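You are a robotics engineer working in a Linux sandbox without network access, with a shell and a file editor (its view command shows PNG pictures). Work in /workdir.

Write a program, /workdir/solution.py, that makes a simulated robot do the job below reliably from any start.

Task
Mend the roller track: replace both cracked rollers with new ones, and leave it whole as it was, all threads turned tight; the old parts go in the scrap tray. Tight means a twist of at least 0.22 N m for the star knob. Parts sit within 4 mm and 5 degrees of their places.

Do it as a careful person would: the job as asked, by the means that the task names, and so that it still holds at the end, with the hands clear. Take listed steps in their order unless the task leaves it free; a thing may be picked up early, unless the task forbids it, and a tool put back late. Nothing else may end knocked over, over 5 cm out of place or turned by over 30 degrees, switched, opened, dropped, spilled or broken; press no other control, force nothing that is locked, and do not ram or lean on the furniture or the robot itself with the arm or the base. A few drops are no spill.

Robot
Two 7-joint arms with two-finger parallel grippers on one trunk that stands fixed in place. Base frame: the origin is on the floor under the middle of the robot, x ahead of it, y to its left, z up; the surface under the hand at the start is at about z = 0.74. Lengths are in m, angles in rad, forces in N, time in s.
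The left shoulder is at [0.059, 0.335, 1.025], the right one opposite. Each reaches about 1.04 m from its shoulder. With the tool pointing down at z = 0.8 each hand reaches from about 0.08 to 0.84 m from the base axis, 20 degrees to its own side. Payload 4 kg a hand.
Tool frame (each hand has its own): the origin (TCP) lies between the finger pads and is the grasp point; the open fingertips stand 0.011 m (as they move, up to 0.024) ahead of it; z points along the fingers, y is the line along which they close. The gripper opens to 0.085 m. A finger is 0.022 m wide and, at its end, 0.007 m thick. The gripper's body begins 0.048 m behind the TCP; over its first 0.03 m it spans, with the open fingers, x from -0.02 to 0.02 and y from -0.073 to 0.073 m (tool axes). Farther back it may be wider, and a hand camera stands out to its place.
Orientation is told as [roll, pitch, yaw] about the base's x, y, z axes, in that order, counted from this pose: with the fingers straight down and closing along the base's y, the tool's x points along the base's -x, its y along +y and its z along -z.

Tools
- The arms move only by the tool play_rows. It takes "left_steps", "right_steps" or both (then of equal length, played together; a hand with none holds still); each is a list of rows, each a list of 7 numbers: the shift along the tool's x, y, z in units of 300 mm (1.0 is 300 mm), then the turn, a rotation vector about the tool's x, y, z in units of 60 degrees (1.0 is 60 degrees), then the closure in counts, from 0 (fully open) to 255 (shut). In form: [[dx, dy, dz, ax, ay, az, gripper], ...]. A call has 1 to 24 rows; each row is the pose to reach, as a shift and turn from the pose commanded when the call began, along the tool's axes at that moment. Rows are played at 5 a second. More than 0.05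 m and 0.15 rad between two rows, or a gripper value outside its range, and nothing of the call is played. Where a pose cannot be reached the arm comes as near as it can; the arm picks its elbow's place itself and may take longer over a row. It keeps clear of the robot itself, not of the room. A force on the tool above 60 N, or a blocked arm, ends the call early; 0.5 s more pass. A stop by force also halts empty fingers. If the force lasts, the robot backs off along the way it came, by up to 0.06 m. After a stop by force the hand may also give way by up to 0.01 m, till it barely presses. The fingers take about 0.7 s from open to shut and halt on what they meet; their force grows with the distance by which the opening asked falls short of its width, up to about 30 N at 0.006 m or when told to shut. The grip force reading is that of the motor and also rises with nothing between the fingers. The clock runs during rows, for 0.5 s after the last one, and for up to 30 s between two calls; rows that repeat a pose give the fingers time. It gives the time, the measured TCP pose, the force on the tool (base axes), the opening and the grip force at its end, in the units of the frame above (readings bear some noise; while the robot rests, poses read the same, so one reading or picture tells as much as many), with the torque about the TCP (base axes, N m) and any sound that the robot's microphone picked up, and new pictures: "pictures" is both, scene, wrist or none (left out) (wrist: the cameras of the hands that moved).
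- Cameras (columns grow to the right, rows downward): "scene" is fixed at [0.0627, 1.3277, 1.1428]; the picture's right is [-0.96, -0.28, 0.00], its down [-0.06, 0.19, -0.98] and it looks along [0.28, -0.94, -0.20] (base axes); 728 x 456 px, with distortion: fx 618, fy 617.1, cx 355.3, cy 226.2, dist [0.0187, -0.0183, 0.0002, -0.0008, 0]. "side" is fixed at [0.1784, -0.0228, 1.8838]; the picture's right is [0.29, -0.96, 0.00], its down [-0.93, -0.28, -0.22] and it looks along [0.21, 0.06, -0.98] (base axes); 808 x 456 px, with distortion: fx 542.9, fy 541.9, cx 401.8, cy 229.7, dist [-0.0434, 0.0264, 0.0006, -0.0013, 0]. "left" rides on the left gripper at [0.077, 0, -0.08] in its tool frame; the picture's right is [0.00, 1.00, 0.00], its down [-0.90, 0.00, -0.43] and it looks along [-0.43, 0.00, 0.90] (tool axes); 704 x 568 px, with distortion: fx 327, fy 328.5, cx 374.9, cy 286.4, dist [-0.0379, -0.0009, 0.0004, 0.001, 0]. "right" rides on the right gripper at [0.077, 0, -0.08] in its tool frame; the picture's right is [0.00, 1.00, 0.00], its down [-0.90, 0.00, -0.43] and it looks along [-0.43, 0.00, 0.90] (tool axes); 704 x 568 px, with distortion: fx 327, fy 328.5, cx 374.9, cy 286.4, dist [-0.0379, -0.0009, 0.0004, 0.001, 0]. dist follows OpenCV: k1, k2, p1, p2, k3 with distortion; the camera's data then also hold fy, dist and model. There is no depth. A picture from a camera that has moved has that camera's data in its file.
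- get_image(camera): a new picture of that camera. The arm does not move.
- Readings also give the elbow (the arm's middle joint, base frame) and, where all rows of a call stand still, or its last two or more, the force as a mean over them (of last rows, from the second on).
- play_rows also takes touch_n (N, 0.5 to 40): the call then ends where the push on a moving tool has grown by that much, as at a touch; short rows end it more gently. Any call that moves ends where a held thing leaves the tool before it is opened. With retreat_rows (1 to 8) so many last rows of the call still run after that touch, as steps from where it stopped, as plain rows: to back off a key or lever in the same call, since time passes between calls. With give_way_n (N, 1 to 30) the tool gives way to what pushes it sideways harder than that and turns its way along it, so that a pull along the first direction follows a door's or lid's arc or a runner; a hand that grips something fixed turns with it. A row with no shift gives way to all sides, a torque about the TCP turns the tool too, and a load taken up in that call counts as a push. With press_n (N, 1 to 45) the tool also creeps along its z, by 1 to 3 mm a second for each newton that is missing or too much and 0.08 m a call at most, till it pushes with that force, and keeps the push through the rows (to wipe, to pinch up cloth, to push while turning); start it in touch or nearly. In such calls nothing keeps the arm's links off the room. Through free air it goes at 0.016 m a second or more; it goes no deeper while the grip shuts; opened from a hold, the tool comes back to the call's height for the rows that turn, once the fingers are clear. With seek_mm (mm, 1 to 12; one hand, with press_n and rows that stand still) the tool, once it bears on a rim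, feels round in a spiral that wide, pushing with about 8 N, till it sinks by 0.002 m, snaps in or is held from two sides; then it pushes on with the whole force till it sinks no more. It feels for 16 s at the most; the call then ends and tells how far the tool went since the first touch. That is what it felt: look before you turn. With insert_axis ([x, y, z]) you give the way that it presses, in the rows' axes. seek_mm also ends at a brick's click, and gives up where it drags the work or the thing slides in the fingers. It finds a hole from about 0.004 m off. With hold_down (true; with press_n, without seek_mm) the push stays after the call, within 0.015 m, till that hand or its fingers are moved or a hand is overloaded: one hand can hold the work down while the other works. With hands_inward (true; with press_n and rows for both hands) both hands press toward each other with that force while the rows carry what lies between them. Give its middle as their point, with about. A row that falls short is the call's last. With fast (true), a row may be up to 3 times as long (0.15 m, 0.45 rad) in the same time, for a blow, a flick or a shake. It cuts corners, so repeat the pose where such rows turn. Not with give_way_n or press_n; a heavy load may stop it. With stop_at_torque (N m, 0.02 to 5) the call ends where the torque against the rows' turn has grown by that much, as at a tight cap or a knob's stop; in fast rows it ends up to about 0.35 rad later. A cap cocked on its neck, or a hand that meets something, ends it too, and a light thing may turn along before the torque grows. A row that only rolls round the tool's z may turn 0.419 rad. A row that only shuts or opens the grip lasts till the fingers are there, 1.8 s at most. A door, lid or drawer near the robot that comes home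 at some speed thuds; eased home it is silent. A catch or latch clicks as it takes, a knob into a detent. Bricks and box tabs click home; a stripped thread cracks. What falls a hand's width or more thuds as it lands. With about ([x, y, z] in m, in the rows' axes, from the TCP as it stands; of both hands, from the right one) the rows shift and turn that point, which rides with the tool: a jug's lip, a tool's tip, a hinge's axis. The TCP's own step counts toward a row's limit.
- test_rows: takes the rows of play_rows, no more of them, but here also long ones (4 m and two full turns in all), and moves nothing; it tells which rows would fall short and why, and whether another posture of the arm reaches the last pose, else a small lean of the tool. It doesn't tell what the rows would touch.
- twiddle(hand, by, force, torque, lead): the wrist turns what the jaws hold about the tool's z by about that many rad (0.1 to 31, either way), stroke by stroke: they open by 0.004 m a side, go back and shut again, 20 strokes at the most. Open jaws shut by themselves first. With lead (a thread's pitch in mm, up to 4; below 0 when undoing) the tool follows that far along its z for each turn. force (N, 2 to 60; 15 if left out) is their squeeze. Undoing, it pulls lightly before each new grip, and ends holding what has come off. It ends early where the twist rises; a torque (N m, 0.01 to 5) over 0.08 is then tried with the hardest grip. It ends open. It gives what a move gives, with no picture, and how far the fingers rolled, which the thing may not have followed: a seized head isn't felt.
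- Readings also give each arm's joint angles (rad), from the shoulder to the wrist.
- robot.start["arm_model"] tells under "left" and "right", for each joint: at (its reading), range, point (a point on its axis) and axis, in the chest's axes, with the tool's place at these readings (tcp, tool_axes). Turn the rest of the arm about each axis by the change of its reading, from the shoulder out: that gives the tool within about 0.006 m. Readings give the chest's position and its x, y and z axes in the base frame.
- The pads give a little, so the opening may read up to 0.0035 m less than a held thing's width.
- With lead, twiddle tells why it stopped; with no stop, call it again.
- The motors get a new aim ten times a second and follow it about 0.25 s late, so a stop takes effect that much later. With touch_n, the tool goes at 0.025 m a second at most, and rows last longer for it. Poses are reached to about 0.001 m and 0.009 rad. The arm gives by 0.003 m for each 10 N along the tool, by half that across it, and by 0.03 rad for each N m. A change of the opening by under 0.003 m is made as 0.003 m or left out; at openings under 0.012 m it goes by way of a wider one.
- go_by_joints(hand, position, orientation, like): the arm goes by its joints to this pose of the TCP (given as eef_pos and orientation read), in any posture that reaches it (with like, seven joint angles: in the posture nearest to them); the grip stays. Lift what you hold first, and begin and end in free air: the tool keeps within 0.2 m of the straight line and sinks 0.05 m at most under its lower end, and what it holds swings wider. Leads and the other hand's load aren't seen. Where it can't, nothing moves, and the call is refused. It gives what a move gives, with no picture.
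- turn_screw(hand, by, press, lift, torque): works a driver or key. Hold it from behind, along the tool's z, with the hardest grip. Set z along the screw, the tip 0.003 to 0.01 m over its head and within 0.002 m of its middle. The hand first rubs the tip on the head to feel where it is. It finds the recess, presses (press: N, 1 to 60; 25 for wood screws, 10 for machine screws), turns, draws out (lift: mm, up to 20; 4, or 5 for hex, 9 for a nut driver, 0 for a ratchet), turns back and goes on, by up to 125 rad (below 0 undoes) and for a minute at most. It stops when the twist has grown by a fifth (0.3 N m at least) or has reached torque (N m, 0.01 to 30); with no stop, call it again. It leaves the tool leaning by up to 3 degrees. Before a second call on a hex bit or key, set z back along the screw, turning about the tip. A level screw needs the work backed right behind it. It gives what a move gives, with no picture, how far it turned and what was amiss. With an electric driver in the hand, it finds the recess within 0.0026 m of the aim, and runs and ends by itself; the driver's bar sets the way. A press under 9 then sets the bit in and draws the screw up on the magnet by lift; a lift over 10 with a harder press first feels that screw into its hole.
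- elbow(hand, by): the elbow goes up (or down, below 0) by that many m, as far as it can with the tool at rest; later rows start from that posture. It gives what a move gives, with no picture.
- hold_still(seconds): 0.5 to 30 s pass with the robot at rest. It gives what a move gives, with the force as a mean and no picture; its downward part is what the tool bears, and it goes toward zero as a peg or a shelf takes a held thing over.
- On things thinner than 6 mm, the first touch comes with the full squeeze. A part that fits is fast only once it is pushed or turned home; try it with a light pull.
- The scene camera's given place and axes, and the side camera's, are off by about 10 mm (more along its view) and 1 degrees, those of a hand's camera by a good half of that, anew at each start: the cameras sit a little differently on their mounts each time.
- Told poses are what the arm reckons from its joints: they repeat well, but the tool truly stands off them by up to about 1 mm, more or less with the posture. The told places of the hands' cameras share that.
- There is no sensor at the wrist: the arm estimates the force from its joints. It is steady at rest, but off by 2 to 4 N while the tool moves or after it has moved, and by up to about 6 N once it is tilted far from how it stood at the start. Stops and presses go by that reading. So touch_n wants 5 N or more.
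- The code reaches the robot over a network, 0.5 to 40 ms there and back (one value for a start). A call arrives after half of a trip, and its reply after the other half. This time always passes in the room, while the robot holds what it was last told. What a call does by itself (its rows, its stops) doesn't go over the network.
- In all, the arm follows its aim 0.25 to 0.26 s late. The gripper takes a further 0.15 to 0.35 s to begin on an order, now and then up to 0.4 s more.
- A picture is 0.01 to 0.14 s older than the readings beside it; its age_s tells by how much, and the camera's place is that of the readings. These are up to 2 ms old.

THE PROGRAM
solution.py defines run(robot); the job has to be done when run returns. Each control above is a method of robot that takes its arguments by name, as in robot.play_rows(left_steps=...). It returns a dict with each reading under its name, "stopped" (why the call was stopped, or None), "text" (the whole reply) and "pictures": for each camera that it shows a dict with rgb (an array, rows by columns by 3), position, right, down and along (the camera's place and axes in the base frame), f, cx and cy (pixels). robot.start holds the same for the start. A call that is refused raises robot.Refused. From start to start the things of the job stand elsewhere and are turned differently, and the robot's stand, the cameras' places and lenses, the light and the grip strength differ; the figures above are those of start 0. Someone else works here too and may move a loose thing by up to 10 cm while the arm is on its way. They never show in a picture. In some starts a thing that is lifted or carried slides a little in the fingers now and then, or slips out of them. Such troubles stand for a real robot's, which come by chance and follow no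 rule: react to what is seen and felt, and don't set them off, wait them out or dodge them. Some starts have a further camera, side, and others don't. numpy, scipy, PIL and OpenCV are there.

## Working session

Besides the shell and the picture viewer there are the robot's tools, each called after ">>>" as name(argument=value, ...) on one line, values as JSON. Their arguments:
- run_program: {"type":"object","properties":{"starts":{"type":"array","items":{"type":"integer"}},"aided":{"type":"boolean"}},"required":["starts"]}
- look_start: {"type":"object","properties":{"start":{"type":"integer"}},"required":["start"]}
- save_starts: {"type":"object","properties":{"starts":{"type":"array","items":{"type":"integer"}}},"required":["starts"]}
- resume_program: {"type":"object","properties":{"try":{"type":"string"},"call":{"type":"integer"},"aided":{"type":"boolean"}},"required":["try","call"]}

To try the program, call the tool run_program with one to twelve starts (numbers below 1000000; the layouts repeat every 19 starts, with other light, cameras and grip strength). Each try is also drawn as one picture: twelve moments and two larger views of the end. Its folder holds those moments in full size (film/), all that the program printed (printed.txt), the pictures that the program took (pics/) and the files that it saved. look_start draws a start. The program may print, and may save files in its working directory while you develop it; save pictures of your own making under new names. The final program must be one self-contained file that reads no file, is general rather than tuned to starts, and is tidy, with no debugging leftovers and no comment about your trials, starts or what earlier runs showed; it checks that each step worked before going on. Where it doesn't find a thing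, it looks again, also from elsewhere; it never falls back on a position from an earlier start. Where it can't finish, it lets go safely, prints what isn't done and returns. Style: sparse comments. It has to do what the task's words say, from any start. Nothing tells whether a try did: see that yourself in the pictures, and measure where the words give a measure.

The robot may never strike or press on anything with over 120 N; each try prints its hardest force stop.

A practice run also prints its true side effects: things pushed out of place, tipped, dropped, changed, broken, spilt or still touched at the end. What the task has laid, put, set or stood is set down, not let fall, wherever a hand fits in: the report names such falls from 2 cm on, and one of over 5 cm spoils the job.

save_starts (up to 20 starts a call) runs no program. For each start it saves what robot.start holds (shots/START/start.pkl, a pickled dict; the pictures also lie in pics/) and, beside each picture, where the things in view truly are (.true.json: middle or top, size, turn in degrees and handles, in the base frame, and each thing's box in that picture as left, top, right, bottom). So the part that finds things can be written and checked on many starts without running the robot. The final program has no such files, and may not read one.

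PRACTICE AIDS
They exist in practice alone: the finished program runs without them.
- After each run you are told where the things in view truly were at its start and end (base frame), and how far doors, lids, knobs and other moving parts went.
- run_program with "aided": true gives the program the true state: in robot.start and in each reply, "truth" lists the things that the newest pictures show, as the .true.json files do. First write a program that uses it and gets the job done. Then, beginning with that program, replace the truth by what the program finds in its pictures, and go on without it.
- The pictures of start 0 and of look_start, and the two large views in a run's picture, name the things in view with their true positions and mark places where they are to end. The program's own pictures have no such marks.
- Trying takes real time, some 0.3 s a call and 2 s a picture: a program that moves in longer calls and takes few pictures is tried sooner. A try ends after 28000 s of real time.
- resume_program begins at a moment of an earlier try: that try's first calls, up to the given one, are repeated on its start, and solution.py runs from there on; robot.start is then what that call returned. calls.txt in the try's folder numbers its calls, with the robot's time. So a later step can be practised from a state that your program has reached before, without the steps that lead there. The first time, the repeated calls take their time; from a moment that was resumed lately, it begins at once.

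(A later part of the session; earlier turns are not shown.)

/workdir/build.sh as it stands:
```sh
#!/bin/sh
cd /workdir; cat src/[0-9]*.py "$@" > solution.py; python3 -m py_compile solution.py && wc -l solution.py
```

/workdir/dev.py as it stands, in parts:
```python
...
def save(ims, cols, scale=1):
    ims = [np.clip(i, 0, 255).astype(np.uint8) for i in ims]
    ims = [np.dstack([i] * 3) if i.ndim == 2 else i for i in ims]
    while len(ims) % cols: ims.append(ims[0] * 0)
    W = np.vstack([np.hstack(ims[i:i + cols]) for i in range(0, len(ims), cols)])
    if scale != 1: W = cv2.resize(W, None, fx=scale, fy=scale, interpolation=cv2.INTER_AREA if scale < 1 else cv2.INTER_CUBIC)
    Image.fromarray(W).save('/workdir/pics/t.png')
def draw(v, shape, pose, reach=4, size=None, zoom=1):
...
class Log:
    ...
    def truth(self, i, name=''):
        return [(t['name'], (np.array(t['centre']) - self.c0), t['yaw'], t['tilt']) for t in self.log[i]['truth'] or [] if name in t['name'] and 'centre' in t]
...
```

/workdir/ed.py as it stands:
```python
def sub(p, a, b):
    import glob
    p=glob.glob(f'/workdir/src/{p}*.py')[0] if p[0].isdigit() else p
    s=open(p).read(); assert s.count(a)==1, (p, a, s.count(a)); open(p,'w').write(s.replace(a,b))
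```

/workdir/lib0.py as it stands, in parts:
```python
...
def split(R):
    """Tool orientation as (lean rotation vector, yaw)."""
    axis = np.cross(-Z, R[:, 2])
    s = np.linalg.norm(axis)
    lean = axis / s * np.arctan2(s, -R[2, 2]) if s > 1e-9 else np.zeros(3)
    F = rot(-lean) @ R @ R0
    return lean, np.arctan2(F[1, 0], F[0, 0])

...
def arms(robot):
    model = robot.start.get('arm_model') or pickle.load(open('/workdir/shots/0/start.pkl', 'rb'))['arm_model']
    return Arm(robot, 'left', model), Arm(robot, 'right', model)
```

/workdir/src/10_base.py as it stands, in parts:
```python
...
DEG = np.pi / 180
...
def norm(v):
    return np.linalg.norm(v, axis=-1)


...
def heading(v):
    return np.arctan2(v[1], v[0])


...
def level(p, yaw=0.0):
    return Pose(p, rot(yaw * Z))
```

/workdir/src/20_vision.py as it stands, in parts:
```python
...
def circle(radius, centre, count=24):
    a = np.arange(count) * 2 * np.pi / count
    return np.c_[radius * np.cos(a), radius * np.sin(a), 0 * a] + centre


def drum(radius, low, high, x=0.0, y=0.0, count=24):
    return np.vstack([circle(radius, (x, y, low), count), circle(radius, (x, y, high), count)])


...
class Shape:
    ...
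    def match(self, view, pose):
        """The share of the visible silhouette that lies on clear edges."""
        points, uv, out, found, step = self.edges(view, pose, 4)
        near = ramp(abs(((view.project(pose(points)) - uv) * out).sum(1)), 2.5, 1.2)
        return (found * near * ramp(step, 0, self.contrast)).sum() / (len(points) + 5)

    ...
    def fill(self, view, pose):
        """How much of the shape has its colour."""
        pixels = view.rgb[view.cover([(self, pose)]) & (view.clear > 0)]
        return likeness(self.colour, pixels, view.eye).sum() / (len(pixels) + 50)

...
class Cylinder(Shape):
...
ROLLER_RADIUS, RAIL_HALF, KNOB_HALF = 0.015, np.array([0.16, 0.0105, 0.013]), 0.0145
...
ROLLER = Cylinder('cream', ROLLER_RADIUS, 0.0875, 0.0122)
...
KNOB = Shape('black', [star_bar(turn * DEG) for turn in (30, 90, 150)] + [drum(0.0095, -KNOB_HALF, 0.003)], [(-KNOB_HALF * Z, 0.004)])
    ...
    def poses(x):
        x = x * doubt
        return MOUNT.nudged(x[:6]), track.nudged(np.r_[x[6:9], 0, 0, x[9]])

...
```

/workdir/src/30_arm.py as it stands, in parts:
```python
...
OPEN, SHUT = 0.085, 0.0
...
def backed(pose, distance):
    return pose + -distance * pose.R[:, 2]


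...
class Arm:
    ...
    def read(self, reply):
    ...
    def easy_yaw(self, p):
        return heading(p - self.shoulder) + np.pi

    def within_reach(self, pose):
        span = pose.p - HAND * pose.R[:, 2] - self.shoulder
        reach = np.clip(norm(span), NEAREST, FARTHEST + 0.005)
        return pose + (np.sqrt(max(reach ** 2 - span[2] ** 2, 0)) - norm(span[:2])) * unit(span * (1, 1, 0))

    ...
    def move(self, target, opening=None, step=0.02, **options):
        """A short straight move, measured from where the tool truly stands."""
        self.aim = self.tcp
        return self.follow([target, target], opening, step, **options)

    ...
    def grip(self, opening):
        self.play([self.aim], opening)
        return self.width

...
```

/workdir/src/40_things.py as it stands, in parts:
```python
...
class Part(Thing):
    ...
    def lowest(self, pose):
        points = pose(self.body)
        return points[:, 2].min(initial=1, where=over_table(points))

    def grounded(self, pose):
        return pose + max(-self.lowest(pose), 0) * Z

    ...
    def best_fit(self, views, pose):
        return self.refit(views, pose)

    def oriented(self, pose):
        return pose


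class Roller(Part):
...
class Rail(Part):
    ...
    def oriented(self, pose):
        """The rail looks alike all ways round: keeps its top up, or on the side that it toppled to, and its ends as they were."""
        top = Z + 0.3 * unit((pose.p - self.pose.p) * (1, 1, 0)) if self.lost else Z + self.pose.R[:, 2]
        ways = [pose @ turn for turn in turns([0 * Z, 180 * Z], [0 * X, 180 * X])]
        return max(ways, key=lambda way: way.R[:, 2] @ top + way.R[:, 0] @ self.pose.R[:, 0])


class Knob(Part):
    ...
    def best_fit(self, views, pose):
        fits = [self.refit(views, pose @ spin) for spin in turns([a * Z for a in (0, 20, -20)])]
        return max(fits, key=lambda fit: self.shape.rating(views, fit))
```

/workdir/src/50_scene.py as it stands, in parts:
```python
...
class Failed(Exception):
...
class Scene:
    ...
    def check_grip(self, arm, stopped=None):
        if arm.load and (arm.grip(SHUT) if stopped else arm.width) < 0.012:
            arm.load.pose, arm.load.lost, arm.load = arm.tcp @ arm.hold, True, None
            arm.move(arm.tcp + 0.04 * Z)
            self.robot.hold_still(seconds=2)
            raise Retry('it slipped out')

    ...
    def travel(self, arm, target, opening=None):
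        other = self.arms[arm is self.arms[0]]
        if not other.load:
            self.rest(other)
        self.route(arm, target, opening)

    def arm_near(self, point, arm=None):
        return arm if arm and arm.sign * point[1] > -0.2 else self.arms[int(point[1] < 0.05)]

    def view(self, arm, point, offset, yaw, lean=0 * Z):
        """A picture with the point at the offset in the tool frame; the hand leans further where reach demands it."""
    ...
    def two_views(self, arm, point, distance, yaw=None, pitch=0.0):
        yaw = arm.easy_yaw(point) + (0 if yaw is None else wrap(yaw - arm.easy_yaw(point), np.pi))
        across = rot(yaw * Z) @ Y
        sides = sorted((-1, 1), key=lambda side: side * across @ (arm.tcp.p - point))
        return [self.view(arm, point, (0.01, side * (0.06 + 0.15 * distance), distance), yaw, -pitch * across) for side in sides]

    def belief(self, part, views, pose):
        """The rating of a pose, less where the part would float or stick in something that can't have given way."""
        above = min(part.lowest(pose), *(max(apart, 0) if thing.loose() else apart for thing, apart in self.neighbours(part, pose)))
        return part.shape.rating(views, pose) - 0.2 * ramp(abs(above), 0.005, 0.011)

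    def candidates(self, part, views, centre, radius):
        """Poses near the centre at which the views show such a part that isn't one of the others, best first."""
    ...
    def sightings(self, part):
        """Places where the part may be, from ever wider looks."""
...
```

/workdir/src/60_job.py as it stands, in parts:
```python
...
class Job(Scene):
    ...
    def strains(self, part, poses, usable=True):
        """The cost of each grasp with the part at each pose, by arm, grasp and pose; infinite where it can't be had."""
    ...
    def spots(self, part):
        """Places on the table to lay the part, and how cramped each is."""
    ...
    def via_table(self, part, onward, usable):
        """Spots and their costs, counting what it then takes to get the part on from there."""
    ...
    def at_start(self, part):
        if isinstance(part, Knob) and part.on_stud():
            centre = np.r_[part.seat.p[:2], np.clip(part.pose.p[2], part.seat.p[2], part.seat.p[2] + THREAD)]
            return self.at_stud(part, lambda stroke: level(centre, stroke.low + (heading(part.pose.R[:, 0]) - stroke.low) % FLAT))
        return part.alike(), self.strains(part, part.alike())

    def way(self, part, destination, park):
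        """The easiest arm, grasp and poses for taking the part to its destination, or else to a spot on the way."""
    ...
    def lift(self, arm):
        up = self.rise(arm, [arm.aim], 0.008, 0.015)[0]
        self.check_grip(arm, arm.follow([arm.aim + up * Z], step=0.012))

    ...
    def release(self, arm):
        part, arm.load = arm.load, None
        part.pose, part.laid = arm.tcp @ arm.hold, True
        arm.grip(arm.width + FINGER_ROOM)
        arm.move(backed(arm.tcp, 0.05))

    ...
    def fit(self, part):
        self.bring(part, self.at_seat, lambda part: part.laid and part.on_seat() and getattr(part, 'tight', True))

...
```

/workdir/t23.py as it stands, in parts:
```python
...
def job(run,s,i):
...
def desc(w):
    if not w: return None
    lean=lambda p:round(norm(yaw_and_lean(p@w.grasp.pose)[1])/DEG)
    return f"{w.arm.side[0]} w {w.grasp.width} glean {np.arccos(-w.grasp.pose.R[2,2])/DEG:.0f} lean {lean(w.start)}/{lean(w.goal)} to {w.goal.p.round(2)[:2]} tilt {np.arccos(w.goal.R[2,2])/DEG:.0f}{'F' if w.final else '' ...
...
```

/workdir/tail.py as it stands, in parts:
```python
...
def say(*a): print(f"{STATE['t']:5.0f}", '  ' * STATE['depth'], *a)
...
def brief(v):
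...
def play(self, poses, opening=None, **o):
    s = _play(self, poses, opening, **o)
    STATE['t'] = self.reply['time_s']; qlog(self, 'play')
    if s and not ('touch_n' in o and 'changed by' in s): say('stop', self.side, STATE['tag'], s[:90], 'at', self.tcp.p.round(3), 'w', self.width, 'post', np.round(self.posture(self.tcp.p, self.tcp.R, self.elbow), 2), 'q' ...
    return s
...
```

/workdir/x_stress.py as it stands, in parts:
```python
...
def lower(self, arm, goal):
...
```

```bash
cd /workdir && export OMP_NUM_THREADS=1; cat > t26.py <<'E'
exec(open('/workdir/t23.py').read().split("if __name__=='__main__'")[0])
for s,i,k in ((418,117,0),(418,121,0),(418,125,0),(426,140,1),(426,150,1)):
    L,J=job('029',s,i); part=J.knobs[k]; starts,c=J.at_start(part)
    print(s,i,(part.pose.p*1000).round(),part.pose.R[:,2],'finite',np.isfinite(c).any(2).sum(1),desc(J.way(part,J.at_seat,False)))
    print('    ',sorted({(J.arms[a].side[0],part.grasps[g].width,round(np.arccos(-part.grasps[g].pose.R[2,2])/DEG)) for a,g in zip(*np.nonzero(np.isfinite(c).any(2)))}))
E
python3 t26.py
```

```text
418 117 [  43. -428.   20.] [ 0.23 -0.97 -0.01] finite [ 0 36] None
     [('r', 0.019, 105), ('r', 0.019, 115), ('r', 0.019, 125), ('r', 0.019, 135), ('r', 0.04, 75), ('r', 0.04, 90), ('r', 0.04, 105), ('r', 0.04, 120), ('r', 0.04, 135)]
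418 121 [  19. -487.   20.] [ 0.23 -0.97 -0.  ] finite [ 0 22] None
     [('r', 0.019, 105), ('r', 0.019, 115), ('r', 0.04, 75), ('r', 0.04, 90), ('r', 0.04, 105)]
418 125 [  62. -484.   20.] [ 0.14 -0.99 -0.  ] finite [ 0 33] None
     [('r', 0.019, 105), ('r', 0.019, 115), ('r', 0.019, 125), ('r', 0.019, 135), ('r', 0.04, 75), ('r', 0.04, 90), ('r', 0.04, 105), ('r', 0.04, 120), ('r', 0.04, 135)]
426 140 [ 162. -111.   20.] [-0.37  0.93  0.01] finite [0 0] None
     []
426 150 [151. -17.  20.] [-0.37  0.93  0.01] finite [0 0] None
     []
```

```bash
cd /workdir && show(){ n=$(grep -n "DROP" runs/029_start$1/log.txt | tail -1 | cut -d: -f1); echo "== $1"; sed -n "$n,$((n+$2))p" runs/029_start$1/log.txt | sed -E 's/ +/ /g' | cut -c1-$3; }; n=$(grep -n "bring <cracked" runs/029_start419/log.txt | tail -1 | cut -d: -f1); sed -n "$n,$((n+14))p" runs/029_start419/log.txt | sed -E 's/ +/ /g' | cut -c1-150; show 420 8 150; show 425 14 230; grep -n -A12 "^  673" runs/029_start424/log.txt | sed -E 's/ +/ /g' | cut -c1-250
```

```text
 831 bring <cracked roller [ 0 -78 42] yaw 0.0 tilt 0.0> 
 841 located <cracked roller [ 0 -79 42] yaw -0.0 tilt 0.2> marks [0.95, 0.94] err [0.1 0.3 0.4] true yaw -90.0 tilt 22 picture 68
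 841 carry <cracked roller [ 0 -79 42] yaw -0.0 tilt 0.2> right w 0.0292 off [ 0. 0. -10.] lean 0/0 to [ 0.01 -0.34 0.02] final True
 855 held 0.0291 err [0.1 0.2 0.3] true yaw -90.0 tilt 22
 858 stop right route cracked roller stopped in row 8 (right hand): the held thing left the tool; the commanded pose is now the at [ 0.009 -0.265 0.08
 861 !!! route Retry it slipped out picture 69
 870 candidates -> [(0.56, [8, -225, 14], 0)]
 879 candidates -> [(0.52, [7, -226, 14], 0)]
 886 candidates -> [(0.51, [8, -226, 15], 0)]
 895 candidates -> [(0.53, [8, -226, 15], 0)]
 903 candidates -> [(0.56, [8, -226, 14], 0)]
 911 candidates -> [(0.52, [8, -226, 14], 0)]
 919 candidates -> [(0.53, [8, -226, 15], 0)]
 928 candidates -> [(0.52, [8, -226, 15], 0)]
 937 candidates -> [(0.68, [13, -223, 22], 2), (0.34, [308, -162, 89], 10), (0.33, [307, -122, 63], 10)]
== 420
 260 DROP star knob at [ 177 -312 80] roll 55
 266 !!! carry Retry it slipped out picture 27
 276 candidates -> [(0.45, [-41, -157, 15], 66), (0.44, [126, -63, 51], 67), (0.38, [130, -148, 58], 62), (0.37, [176, -272, 16], 177)]
 296 candidates -> 
 315 candidates -> [(0.3, [-63, -102, 62], 112)]
 337 candidates -> [(0.35, [-115, -75, 96], 61)]
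 357 candidates -> 
 378 candidates -> 
 396 candidates -> [(0.4, [124, -117, 44], 121), (0.36, [48, 3, 69], 90), (0.35, [21, 4, 61], 90), (0.33, [121, -142, 41], 127)]
== 425
 611 DROP rail at [ -8 152 102] roll 40
 616 !!! carry Retry it slipped out picture 50
 627 candidates -> [(0.97, [-1, 193, 60], 90)]
 640 candidates -> [(0.95, [-1, 192, 61], 89)]
 640 located <rail [ -1 192 61] yaw 99.7 tilt 91.2> marks [0.95, 0.96] err [ 0.6 -0.7 0.6] true yaw -80.0 tilt 89 picture 54
 651 candidates -> [(0.71, [-7, 264, 26], 0), (0.4, [45, 370, 56], 5), (0.39, [40, 363, 37], 1)]
 658 located <new roller [ -7 264 26] yaw -18.3 tilt 0.0> marks [0.75, 0.71] err [0.5 0. 0. ] true yaw -108.0 tilt 24 picture 58
 658 hand_over <rail [ -1 192 61] yaw 99.7 tilt 91.2>
 681 held 0.0259 err [ 0.4 -0.5 0.5] true yaw -80.0 tilt 89
 704 held 0.0207 err [ 0.4 -1.4 1.5] true yaw 155.0 tilt 135
 711 lay_aside right
 722 stop right route rail out of reach at [0.031 0.292 0.194] w 0.0211 post [0.74 1.86 1.53 0.9 ] q [ 1.18 1.28 0.7 0.02 -0.34 1.87 1.55]
 726 stop right route rail out of reach at [0.026 0.282 0.233] w 0.0211 post [0.74 1.91 1.56 0.88] q [ 1.2 1.22 0.94 0.04 -0.56 1.92 1.58]
 727 unwind
 743 stop right route rail out of reach at [0.085 0.255 0.22 ] w 0.0207 post [0.74 1.88 0.98 0.92] q [ 1.05 1.25 -0.36 0.02 0.64 1.86 1. ]
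41: 673 located <rail [ 125 -499 13] yaw -0.1 tilt 0.2> marks [0.97, 0.94] err [ 0.1 -0.8 0.2] true yaw 180.0 tilt 0 picture 55
42: 673 bring <rail [-100 0 65] yaw 90.0 tilt 0.0> 
43- 683 located <rail [-100 0 65] yaw 90.0 tilt 0.6> marks [0.89, 0.94] err [-0. -0. -0.] true yaw -90.0 tilt 0 picture 57
44- 683 carry <rail [-100 0 65] yaw 90.0 tilt 0.6> right w 0.021 off [ 0. 0. -9.] lean 1/0 to [ 0.08 -0.44 0.01] final False
45- 698 held 0.0209 err [ 0. 0. -0.] true yaw -90.0 tilt 0
46- 706 stop right route rail stopped in row 9 (right hand): the force on the tool passed its limit at 60 N (the reading at [ 0.058 -0.4 0.095] w 0.0209 post [0.61 1.44 0.93 0.79] q [-0.68 1.07 -0.24 1.2 -0.47 1.44 0.94]
47- 708 stop right route rail stopped in row 3 (right hand): the arm was blocked; the commanded pose is now the measured at [ 0.06 -0.4 0.102] w 0.0209 post [0.61 1.45 0.91 0.79] q [-0.68 1.06 -0.24 1.19 -0.48 1.46 0.92]
48- 708 unwind
49- 711 stop right unwind stopped in row 10 (right hand): the arm was blocked; the commanded pose is now the measure at [ 0.059 -0.398 0.263] w 0.0209 post [0.64 1.72 0.71 0.75] q [-0.68 0.86 -0.27 1.06 -0.51 1.73 0.73]
50- 716 stop right route rail stopped in row 11 (right hand): the arm was blocked; the commanded pose is now the measure at [ 0.047 -0.434 0.16 ] w 0.0209 post [0.61 1.49 0.63 0.86] q [-0.65 0.89 -0.17 1.21 -0.42 1.5 0.65]
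51- 717 !!! route Retry the hand did not get there picture 58
52- 717 lay_aside right
53- 730 contact 0.2 hold [ 0.2 0. 13.7] off [ 1. -0.6 0.2]
54- 740 located <rail [ 86 -441 13] yaw 0.0 tilt 0.1> marks [0.97, 0.83] err [-0.3 -0.5 0.2] true yaw -180.0 tilt 0 picture 61
```

```bash
cd /workdir && export OMP_NUM_THREADS=1; awk '$1>=696 && $1<=722' runs/029_start424/q.txt | grep right | cut -c1-170; grep -n "^  *70[0-9]\.\|70[4-8]\.[0-9]" runs/029_start424/calls.txt | cut -c1-200 | head -5; cat > t27.py <<'E'
exec(open('/workdir/bench.py').read().split("if __name__")[0])
L=Log('029',419); ims=[]
for i in (71,73,75):
    V=[L.view(i),L.view(i+1)]; t=min(L.truth(i,'cracked'),key=lambda t:t[1][1]); p=ROLLER.fit(V,level(t[1],0),Roller.doubt)
    print(i,(p.p-t[1])*1000,[(round(ROLLER.match(v,p),2),round(ROLLER.fill(v,p),2)) for v in V])
    ims+=[draw(v,ROLLER,p)[:520] for v in V]
save(ims,3,0.7)
E
python3 t27.py
```

```text
696 right play take rail [-0.1  -0.    0.08] q [ 0.46  0.69 -0.42  1.76  0.37  0.78  0.51] elbow [0.24 0.11 0.33] top [0.19 0.17 0.34]
697 right play take rail [-0.1   0.    0.08] q [ 0.46  0.69 -0.42  1.76  0.37  0.78  0.51] elbow [0.24 0.11 0.33] top [0.19 0.17 0.34]
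698 right play take rail [-0.1  -0.    0.08] q [ 0.46  0.69 -0.42  1.77  0.37  0.78  0.51] elbow [0.24 0.11 0.33] top [0.18 0.17 0.34]
700 right play lift rail [-0.1   0.    0.13] q [ 0.44  0.61 -0.46  1.72  0.32  0.9   0.55] elbow [0.22 0.09 0.35] top [0.16 0.15 0.36]
702 right play route rail [-0.01 -0.23  0.12] q [-0.56  0.71 -0.61  1.78 -0.16  0.84  0.96] elbow [ 0.23 -0.15  0.32] top [ 0.24 -0.04  0.34]
704 right ELBOW route rail [-0.01 -0.24  0.12] q [-0.41  0.65 -0.36  1.79 -0.36  0.88  1.15] elbow [ 0.23 -0.11  0.34] top [ 0.24 -0.04  0.34]
706 right play route rail [ 0.06 -0.4   0.09] q [-0.68  1.07 -0.24  1.2  -0.47  1.44  0.94] elbow [ 0.28 -0.24  0.2 ] top [ 0.31 -0.19  0.21]
706 right play route rail [ 0.06 -0.4   0.1 ] q [-0.68  1.07 -0.24  1.2  -0.47  1.44  0.95] elbow [ 0.28 -0.24  0.2 ] top [ 0.31 -0.19  0.21]
708 right play route rail [ 0.06 -0.4   0.1 ] q [-0.68  1.06 -0.24  1.19 -0.48  1.46  0.92] elbow [ 0.28 -0.23  0.21] top [ 0.31 -0.19  0.21]
708 right play route rail [ 0.06 -0.4   0.1 ] q [-0.68  1.06 -0.24  1.19 -0.48  1.46  0.92] elbow [ 0.28 -0.23  0.21] top [ 0.31 -0.19  0.21]
711 right play unwind  [ 0.06 -0.4   0.26] q [-0.68  0.86 -0.27  1.06 -0.51  1.73  0.73] elbow [ 0.24 -0.2   0.28] top [ 0.27 -0.17  0.28]
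716 right play route rail [ 0.05 -0.43  0.16] q [-0.65  0.89 -0.17  1.21 -0.42  1.5   0.65] elbow [ 0.26 -0.2   0.26] top [ 0.27 -0.18  0.27]
717 right play route rail [ 0.05 -0.43  0.16] q [-0.65  0.89 -0.17  1.21 -0.42  1.5   0.65] elbow [ 0.26 -0.2   0.27] top [ 0.27 -0.17  0.27]
718 right play lift rail [ 0.05 -0.43  0.16] q [-0.65  0.89 -0.17  1.21 -0.42  1.5   0.65] elbow [ 0.26 -0.2   0.27] top [ 0.27 -0.17  0.27]
721 right play route rail [ 0.09 -0.44  0.04] q [-0.2   0.83  0.09  1.51 -0.09  0.81  0.32] elbow [ 0.3  -0.07  0.28] top [ 0.3  -0.08  0.28]
722 right play lower rail [ 0.09 -0.44  0.04] q [-0.19  0.83  0.09  1.51 -0.09  0.8   0.32] elbow [ 0.31 -0.06  0.28] top [ 0.3  -0.08  0.28]
393:393 705.8 s play_rows
394:394 706.5 s play_rows
395:395 707.5 s play_rows
396:396 708.2 s play_rows
71 [ 0.36 -0.7  -0.84] [(np.float64(0.9), np.float32(0.95)), (np.float64(0.39), np.float32(0.67))]
73 [ 0.84 -0.91 -0.41] [(np.float64(0.37), np.float32(0.78)), (np.float64(0.95), np.float32(0.95))]
75 [ 0.75 -0.68  0.1 ] [(np.float64(0.7), np.float32(0.91)), (np.float64(0.47), np.float32(0.63))]
```

View /workdir/pics/t.png

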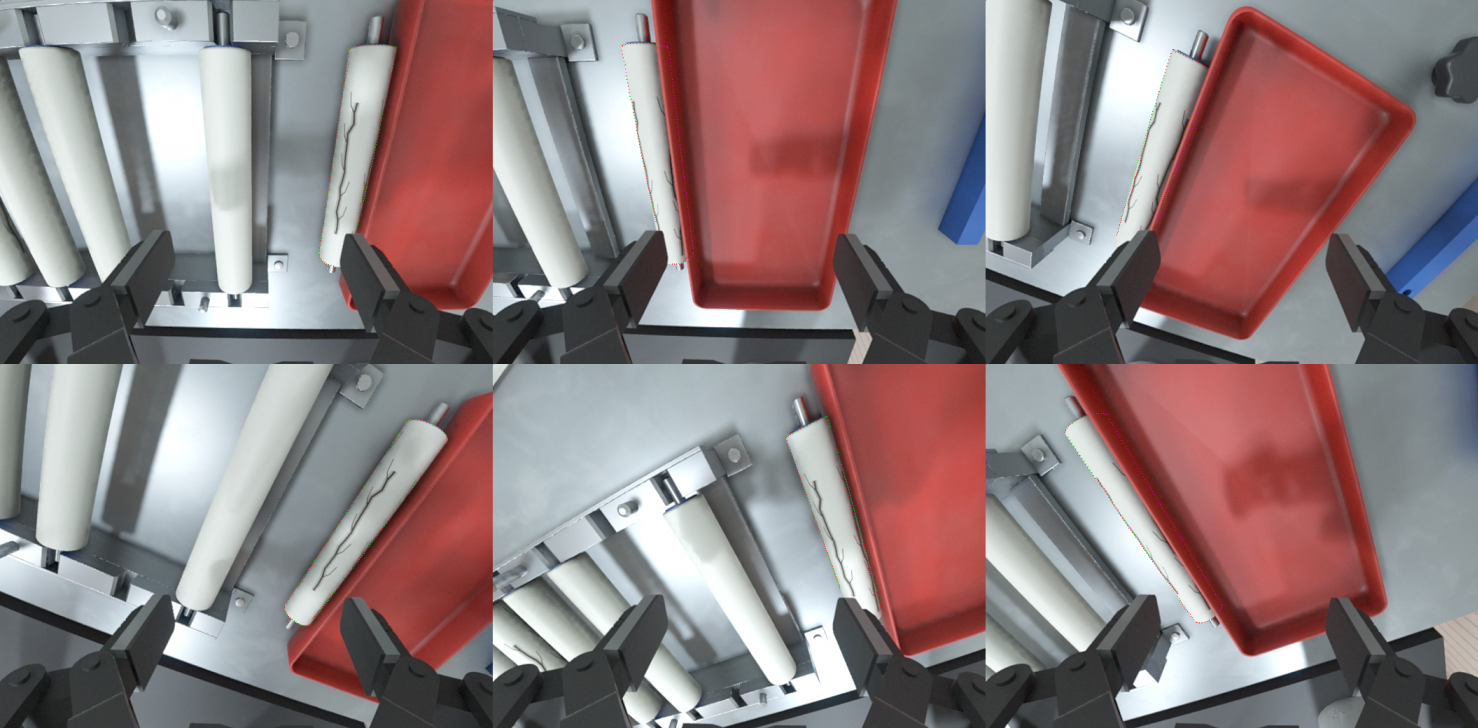

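```bash
cd /workdir && export OMP_NUM_THREADS=1; cat > e.py <<'E'
from ed import sub
sub('40', "fair, sure, leeway = 0.55, 0.72, (0.003, 0.003, 0.0025)", "fair, sure, leeway = 0.47, 0.72, (0.003, 0.003, 0.0025)")
sub('40', "shape, length = KNOB, 0.0", "shape, length, fair = KNOB, 0.0, 0.55")
sub('40', "body = np.vstack([drum(0.02, 0.002, KNOB_HALF, count=8), circle(0.0095, -KNOB_HALF * Z, 8), -KNOB_HALF * Z])",
          "body = np.vstack([drum(0.0205, 0.002, KNOB_HALF, count=6)[:, (1, 0, 2)], circle(0.0095, -KNOB_HALF * Z, 8), -KNOB_HALF * Z])")
sub('50', '''    def locate(self, part, arm=None):
        """Measures the part's pose from two close views; in doubt it looks from other sides, then searches."""
        for guess in self.sightings(part):
            best = part.fair, None, None
            for turn in (0, 0.9, -0.9):
                arm = self.arm_near(guess.p, arm)
                yaw, pitch = (heading(guess.R[:, 0]) + turn / 2, 0) if part.length else (arm.easy_yaw(guess.p) + turn, 0.3)
                views = self.two_views(arm, guess.p, 0.1, yaw, pitch)
                pose = part.best_fit(views, guess)
                mark = self.belief(part, views, pose)
                if mark < part.sure or part.lost:
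                    mark, pose = max([(mark, pose)] + self.candidates(part, views, guess.p, 0.12), key=first)
                if norm(pose.p - guess.p) < 0.04:
                    best = max(best, (mark, pose, views), key=first)
                if best[0] > part.sure or turn and max(mark, best[0] - 0.2) <= 0.35:
                    break
                guess = best[1] or (pose if mark > 0.45 else guess)
            if best[1]:
                part.pose, part.views, part.lost = part.oriented(part.grounded(best[1])), best[2], False
                return
        raise Failed(f'the {part.name} was not found')
''', '''    def measure(self, part, guess, arm=None):
        """Takes the part's pose from two close views, in doubt also from other sides; whether it was there."""
        best = part.fair, None, None
        for turn in (0, 0.9, -0.9):
            arm = self.arm_near(guess.p, arm)
            yaw, pitch = (heading(guess.R[:, 0]) + turn / 2, 0) if part.length else (arm.easy_yaw(guess.p) + turn, 0.3)
            views = self.two_views(arm, guess.p, 0.1, yaw, pitch)
            pose = part.best_fit(views, guess)
            mark = self.belief(part, views, pose)
            if mark < part.sure or part.lost:
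                mark, pose = max([(mark, pose)] + self.candidates(part, views, guess.p, 0.12), key=first)
            if norm(pose.p - guess.p) < 0.04:
                best = max(best, (mark, pose, views), key=first)
            if best[0] > part.sure or turn and max(mark, best[0] - 0.2) <= 0.35:
                break
            guess = best[1] or (pose if mark > 0.45 else guess)
        if best[1]:
            part.pose, part.views, part.lost = part.oriented(part.grounded(best[1])), best[2], False
        return bool(best[1])

    def locate(self, part, arm=None):
        if not any(self.measure(part, guess, arm) for guess in self.sightings(part)):
            raise Failed(f'the {part.name} was not found')
''')
sub('60', '''                self.locate(thing)
''', '''                self.measure(thing, thing.pose)
''')
sub('60', '''        tilts = [0] if part.length or part.pose.R[2, 2] > -0.1 else [62, 75, 88]
''', '''        tilts = [0] + [t for t in (62, 75, 88) if not part.length and part.pose.R[2, 2] < np.cos((t + 18) * DEG)]
''')
sub('60', '''        poses, cost = self.via_table(part, np.full((2, len(usable)), np.inf), usable)
        self.lift(arm)
        self.lower(arm, poses[cost[self.arms.index(arm), g].argmin()])
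        self.release(arm)
''', '''        poses, cost = self.via_table(part, np.full((2, len(usable)), np.inf), usable)
        cost, here = cost[self.arms.index(arm), g], arm.tcp @ arm.hold
        self.lift(arm)
        self.lower(arm, poses[cost.argmin()] if np.isfinite(cost).any() else here + -min(part.lowest(here), 0.2) * Z)
        self.release(arm)
''')
sub('60', '''        """Lays whatever the hand holds on the table."""''', '''        """Lays whatever the hand holds on a free spot, or else on what is beneath it."""''')
sub('60', '''        apart = np.where((abs(along - along[:, None]) > 0.09) & [g.width < 0.024 for g in rail.grasps], 0, np.inf)
        total = (start + cost)[:, :, None] + apart[..., None] + cost[::-1, None]
''', '''        apart = np.where(abs(along - along[:, None]) > 0.09, 0, np.inf)
        laying = self.strains(rail, self.spots(rail)[0] or [rail.seat]).min(2, keepdims=True)
        total = (start + cost)[:, :, None] + apart[..., None] + (cost + laying)[::-1, None]
''')
E
python3 e.py; python3 t26.py | grep -v "^   "; cat bench2.py | head -40
```

```text
418 117 [  43. -428.   20.] [ 0.23 -0.97 -0.01] finite [ 0 36] r w 0.04 glean 75 lean 16/13 to [ 0.04 -0.48] tilt 62
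418 121 [  19. -487.   20.] [ 0.23 -0.97 -0.  ] finite [ 0 22] r w 0.04 glean 90 lean 0/28 to [ 0.02 -0.48] tilt 62
418 125 [  62. -484.   20.] [ 0.14 -0.99 -0.  ] finite [ 0 33] r w 0.04 glean 90 lean 1/28 to [ 0.06 -0.48] tilt 62
426 140 [ 162. -111.   20.] [-0.37  0.93  0.01] finite [0 0] None
426 150 [151. -17.  20.] [-0.37  0.93  0.01] finite [0 0] None
exec(open('/workdir/bench.py').read().split("if __name__")[0])
from multiprocessing import Pool
def collect(runs,kind,word):
    out=[]; seen=[]
    for run,s,i,L,k,V,t in pairs(runs,kind,word):
        key=np.r_[t[1],V[0].tcp.p,V[1].tcp.p]; key2=np.r_[t[1],V[1].tcp.p,V[0].tcp.p]
        if any(r==(run,s) and min(abs(key-o).max(),abs(key2-o).max())<0.008 for r,o in seen): continue
        seen.append(((run,s),key)); J=scene(L,i)
        hidden=[np.mean([(gap(t[1]+np.linspace(.02,.16,30)[:,None]*unit(v.camera.p-t[1])+o,[x for th in J.things if th is not J.things[k] and not th.lost for x in (th.obstacles()[:8] if isinstance(th,Bench) else th.obstacles())])<0).any() for o in circle(.012,0,6)]) for v in V]
        if max(hidden)>0.4 or (run,s)==('024',21): continue
        out.append((run,s,i,k,t))
    return out
LOGS={}
def one(c):
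    run,s,i,k,t=c; L=LOGS.get((run,s)) or LOGS.setdefault((run,s),Log(run,s)); V=[L.view(i),L.view(i+1)]
    J=scene(L,i); part=J.things[k]; far=min(v.tcp.p[2] for v in V)-t[1][2]>0.17
    t0=time.time(); C=J.candidates(part,V,t[1]+(0.03,-0.02,0),0.27 if far else 0.12)
    tilt=lambda p:round(np.arccos(np.clip(p.R[2,2],-1,1))/DEG)
    hit=[j for j,(m,p) in enumerate(C) if norm(p.p-t[1])<(0.02 if far else 0.005) and (far or not isinstance(part,Knob) or abs(tilt(p)-t[3])<9)]
    ok=bool(hit) and (hit[0]<3 if far else hit[0]==0 and C[0][0]>part.fair)
    wrong=max([m for j,(m,p) in enumerate(C) if norm(p.p-t[1])>0.03]+[0])
    return ok,far,(C[hit[0]][0] if hit else 0),wrong,time.time()-t0,f"{run} {s}:{i} {'far' if far else 'near'} {(t[1]*1000).round().astype(int)} {t[3]} {[(round(float(m),2),round(norm(p.p-t[1])*1000),tilt(p)) for m,p in C[:3]]}"
if __name__=='__main__':
    kind,word={'k':('Knob','knob'),'r':('Rail','rail'),'o':('Roller','roller')}[sys.argv[1]]
    f=f'cases_{sys.argv[1]}_{sys.argv[2]}.pkl'
    if not os.path.exists(f): pickle.dump(collect(sys.argv[2].split(','),kind,word),open(f,'wb'))
    cv2.setNumThreads(1)
    R=Pool(2).map(one,pickle.load(open(f,'rb')),1)
    if os.environ.get('V'):
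        for r in R:
            if not r[0] or os.environ['V']=='2': print('ok ' if r[0] else 'BAD',r[-1])
    for far in (0,1):
        A=np.array([r[:5] for r in R if r[1]==far],float)
        if len(A): print('far' if far else 'near',int(A[:,0].sum()),'of',len(A),'mark',np.percentile(A[A[:,0]>0,2],[10,50]).round(2),'wrong',np.percentile(A[:,3],[50,100]).round(2),'time',A[:,4].mean().round(1))
```

```bash
cd /workdir && export OMP_NUM_THREADS=1; V=1 timeout 280 python3 bench2.py o 017,024,026 | cut -c1-150 | tail -8; V=1 timeout 280 python3 bench2.py r 017,024,026 | cut -c1-150 | tail -8
cat > x_stress.py <<'E'

# ---- development: drops on purpose, straight from the way the load is carried
CHANCE = dict(Knob=0.4, Rail=0.3, Roller=0.35)
_lower, _bring = Job.lower, Job.bring
def bring(self, part, *a, **k):
    self.doom = self.rng.random() < CHANCE[type(part).__name__]
    return _bring(self, part, *a, **k)
def lower(self, arm, goal):
    if self.doom:
        self.doom, rng, part = False, self.rng, arm.load
        path = [arm.within_reach(p) for p in arm.path(goal @ arm.hold.inv)]
        rise = maximum_filter1d(self.rise(arm, path, 0.015, 0.045), 3)
        k = rng.integers(len(path)); pose = path[k] + rise[k] * Z
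        self.travel(arm, pose)
        say('DROP', part.name, 'at', brief(arm.tcp @ arm.hold))
        arm.play([pose] * 3, 0.06); held = arm.tcp; arm.move(backed(pose, 0.05)); arm.grip(SHUT); arm.hold = arm.tcp.inv @ held @ arm.hold
        self.check_grip(arm)
    return _lower(self, arm, goal)
Job.lower, Job.bring = lower, bring
_init2 = Job.__init__
def init2(self, robot):
    _init2(self, robot); self.rng = np.random.default_rng(int(abs(robot.start['left_eef_pos'][0]) * 1e4 + robot.start['pictures']['left']['rgb'].sum())); self.doom = False
Job.__init__ = init2
E
./build.sh tail.py x_stress.py
```

```text
BAD 024 102:80 near [   2 -111   64] 6 [(0.55, 5, 3), (0.42, 59, 0)]
near 8 of 9 mark [0.78 0.89] wrong [0.   0.59] time 2.7
far 5 of 5 mark [0.84 0.87] wrong [0.   0.51] time 2.9
BAD 024 102:42 near [156  -4  13] 180 [(0.84, 103, 1)]
near 8 of 9 mark [0.81 0.96] wrong [0.   0.84] time 5.6
far 10 of 10 mark [0.88 0.94] wrong [0.   0.54] time 6.8
1481 solution.py
```

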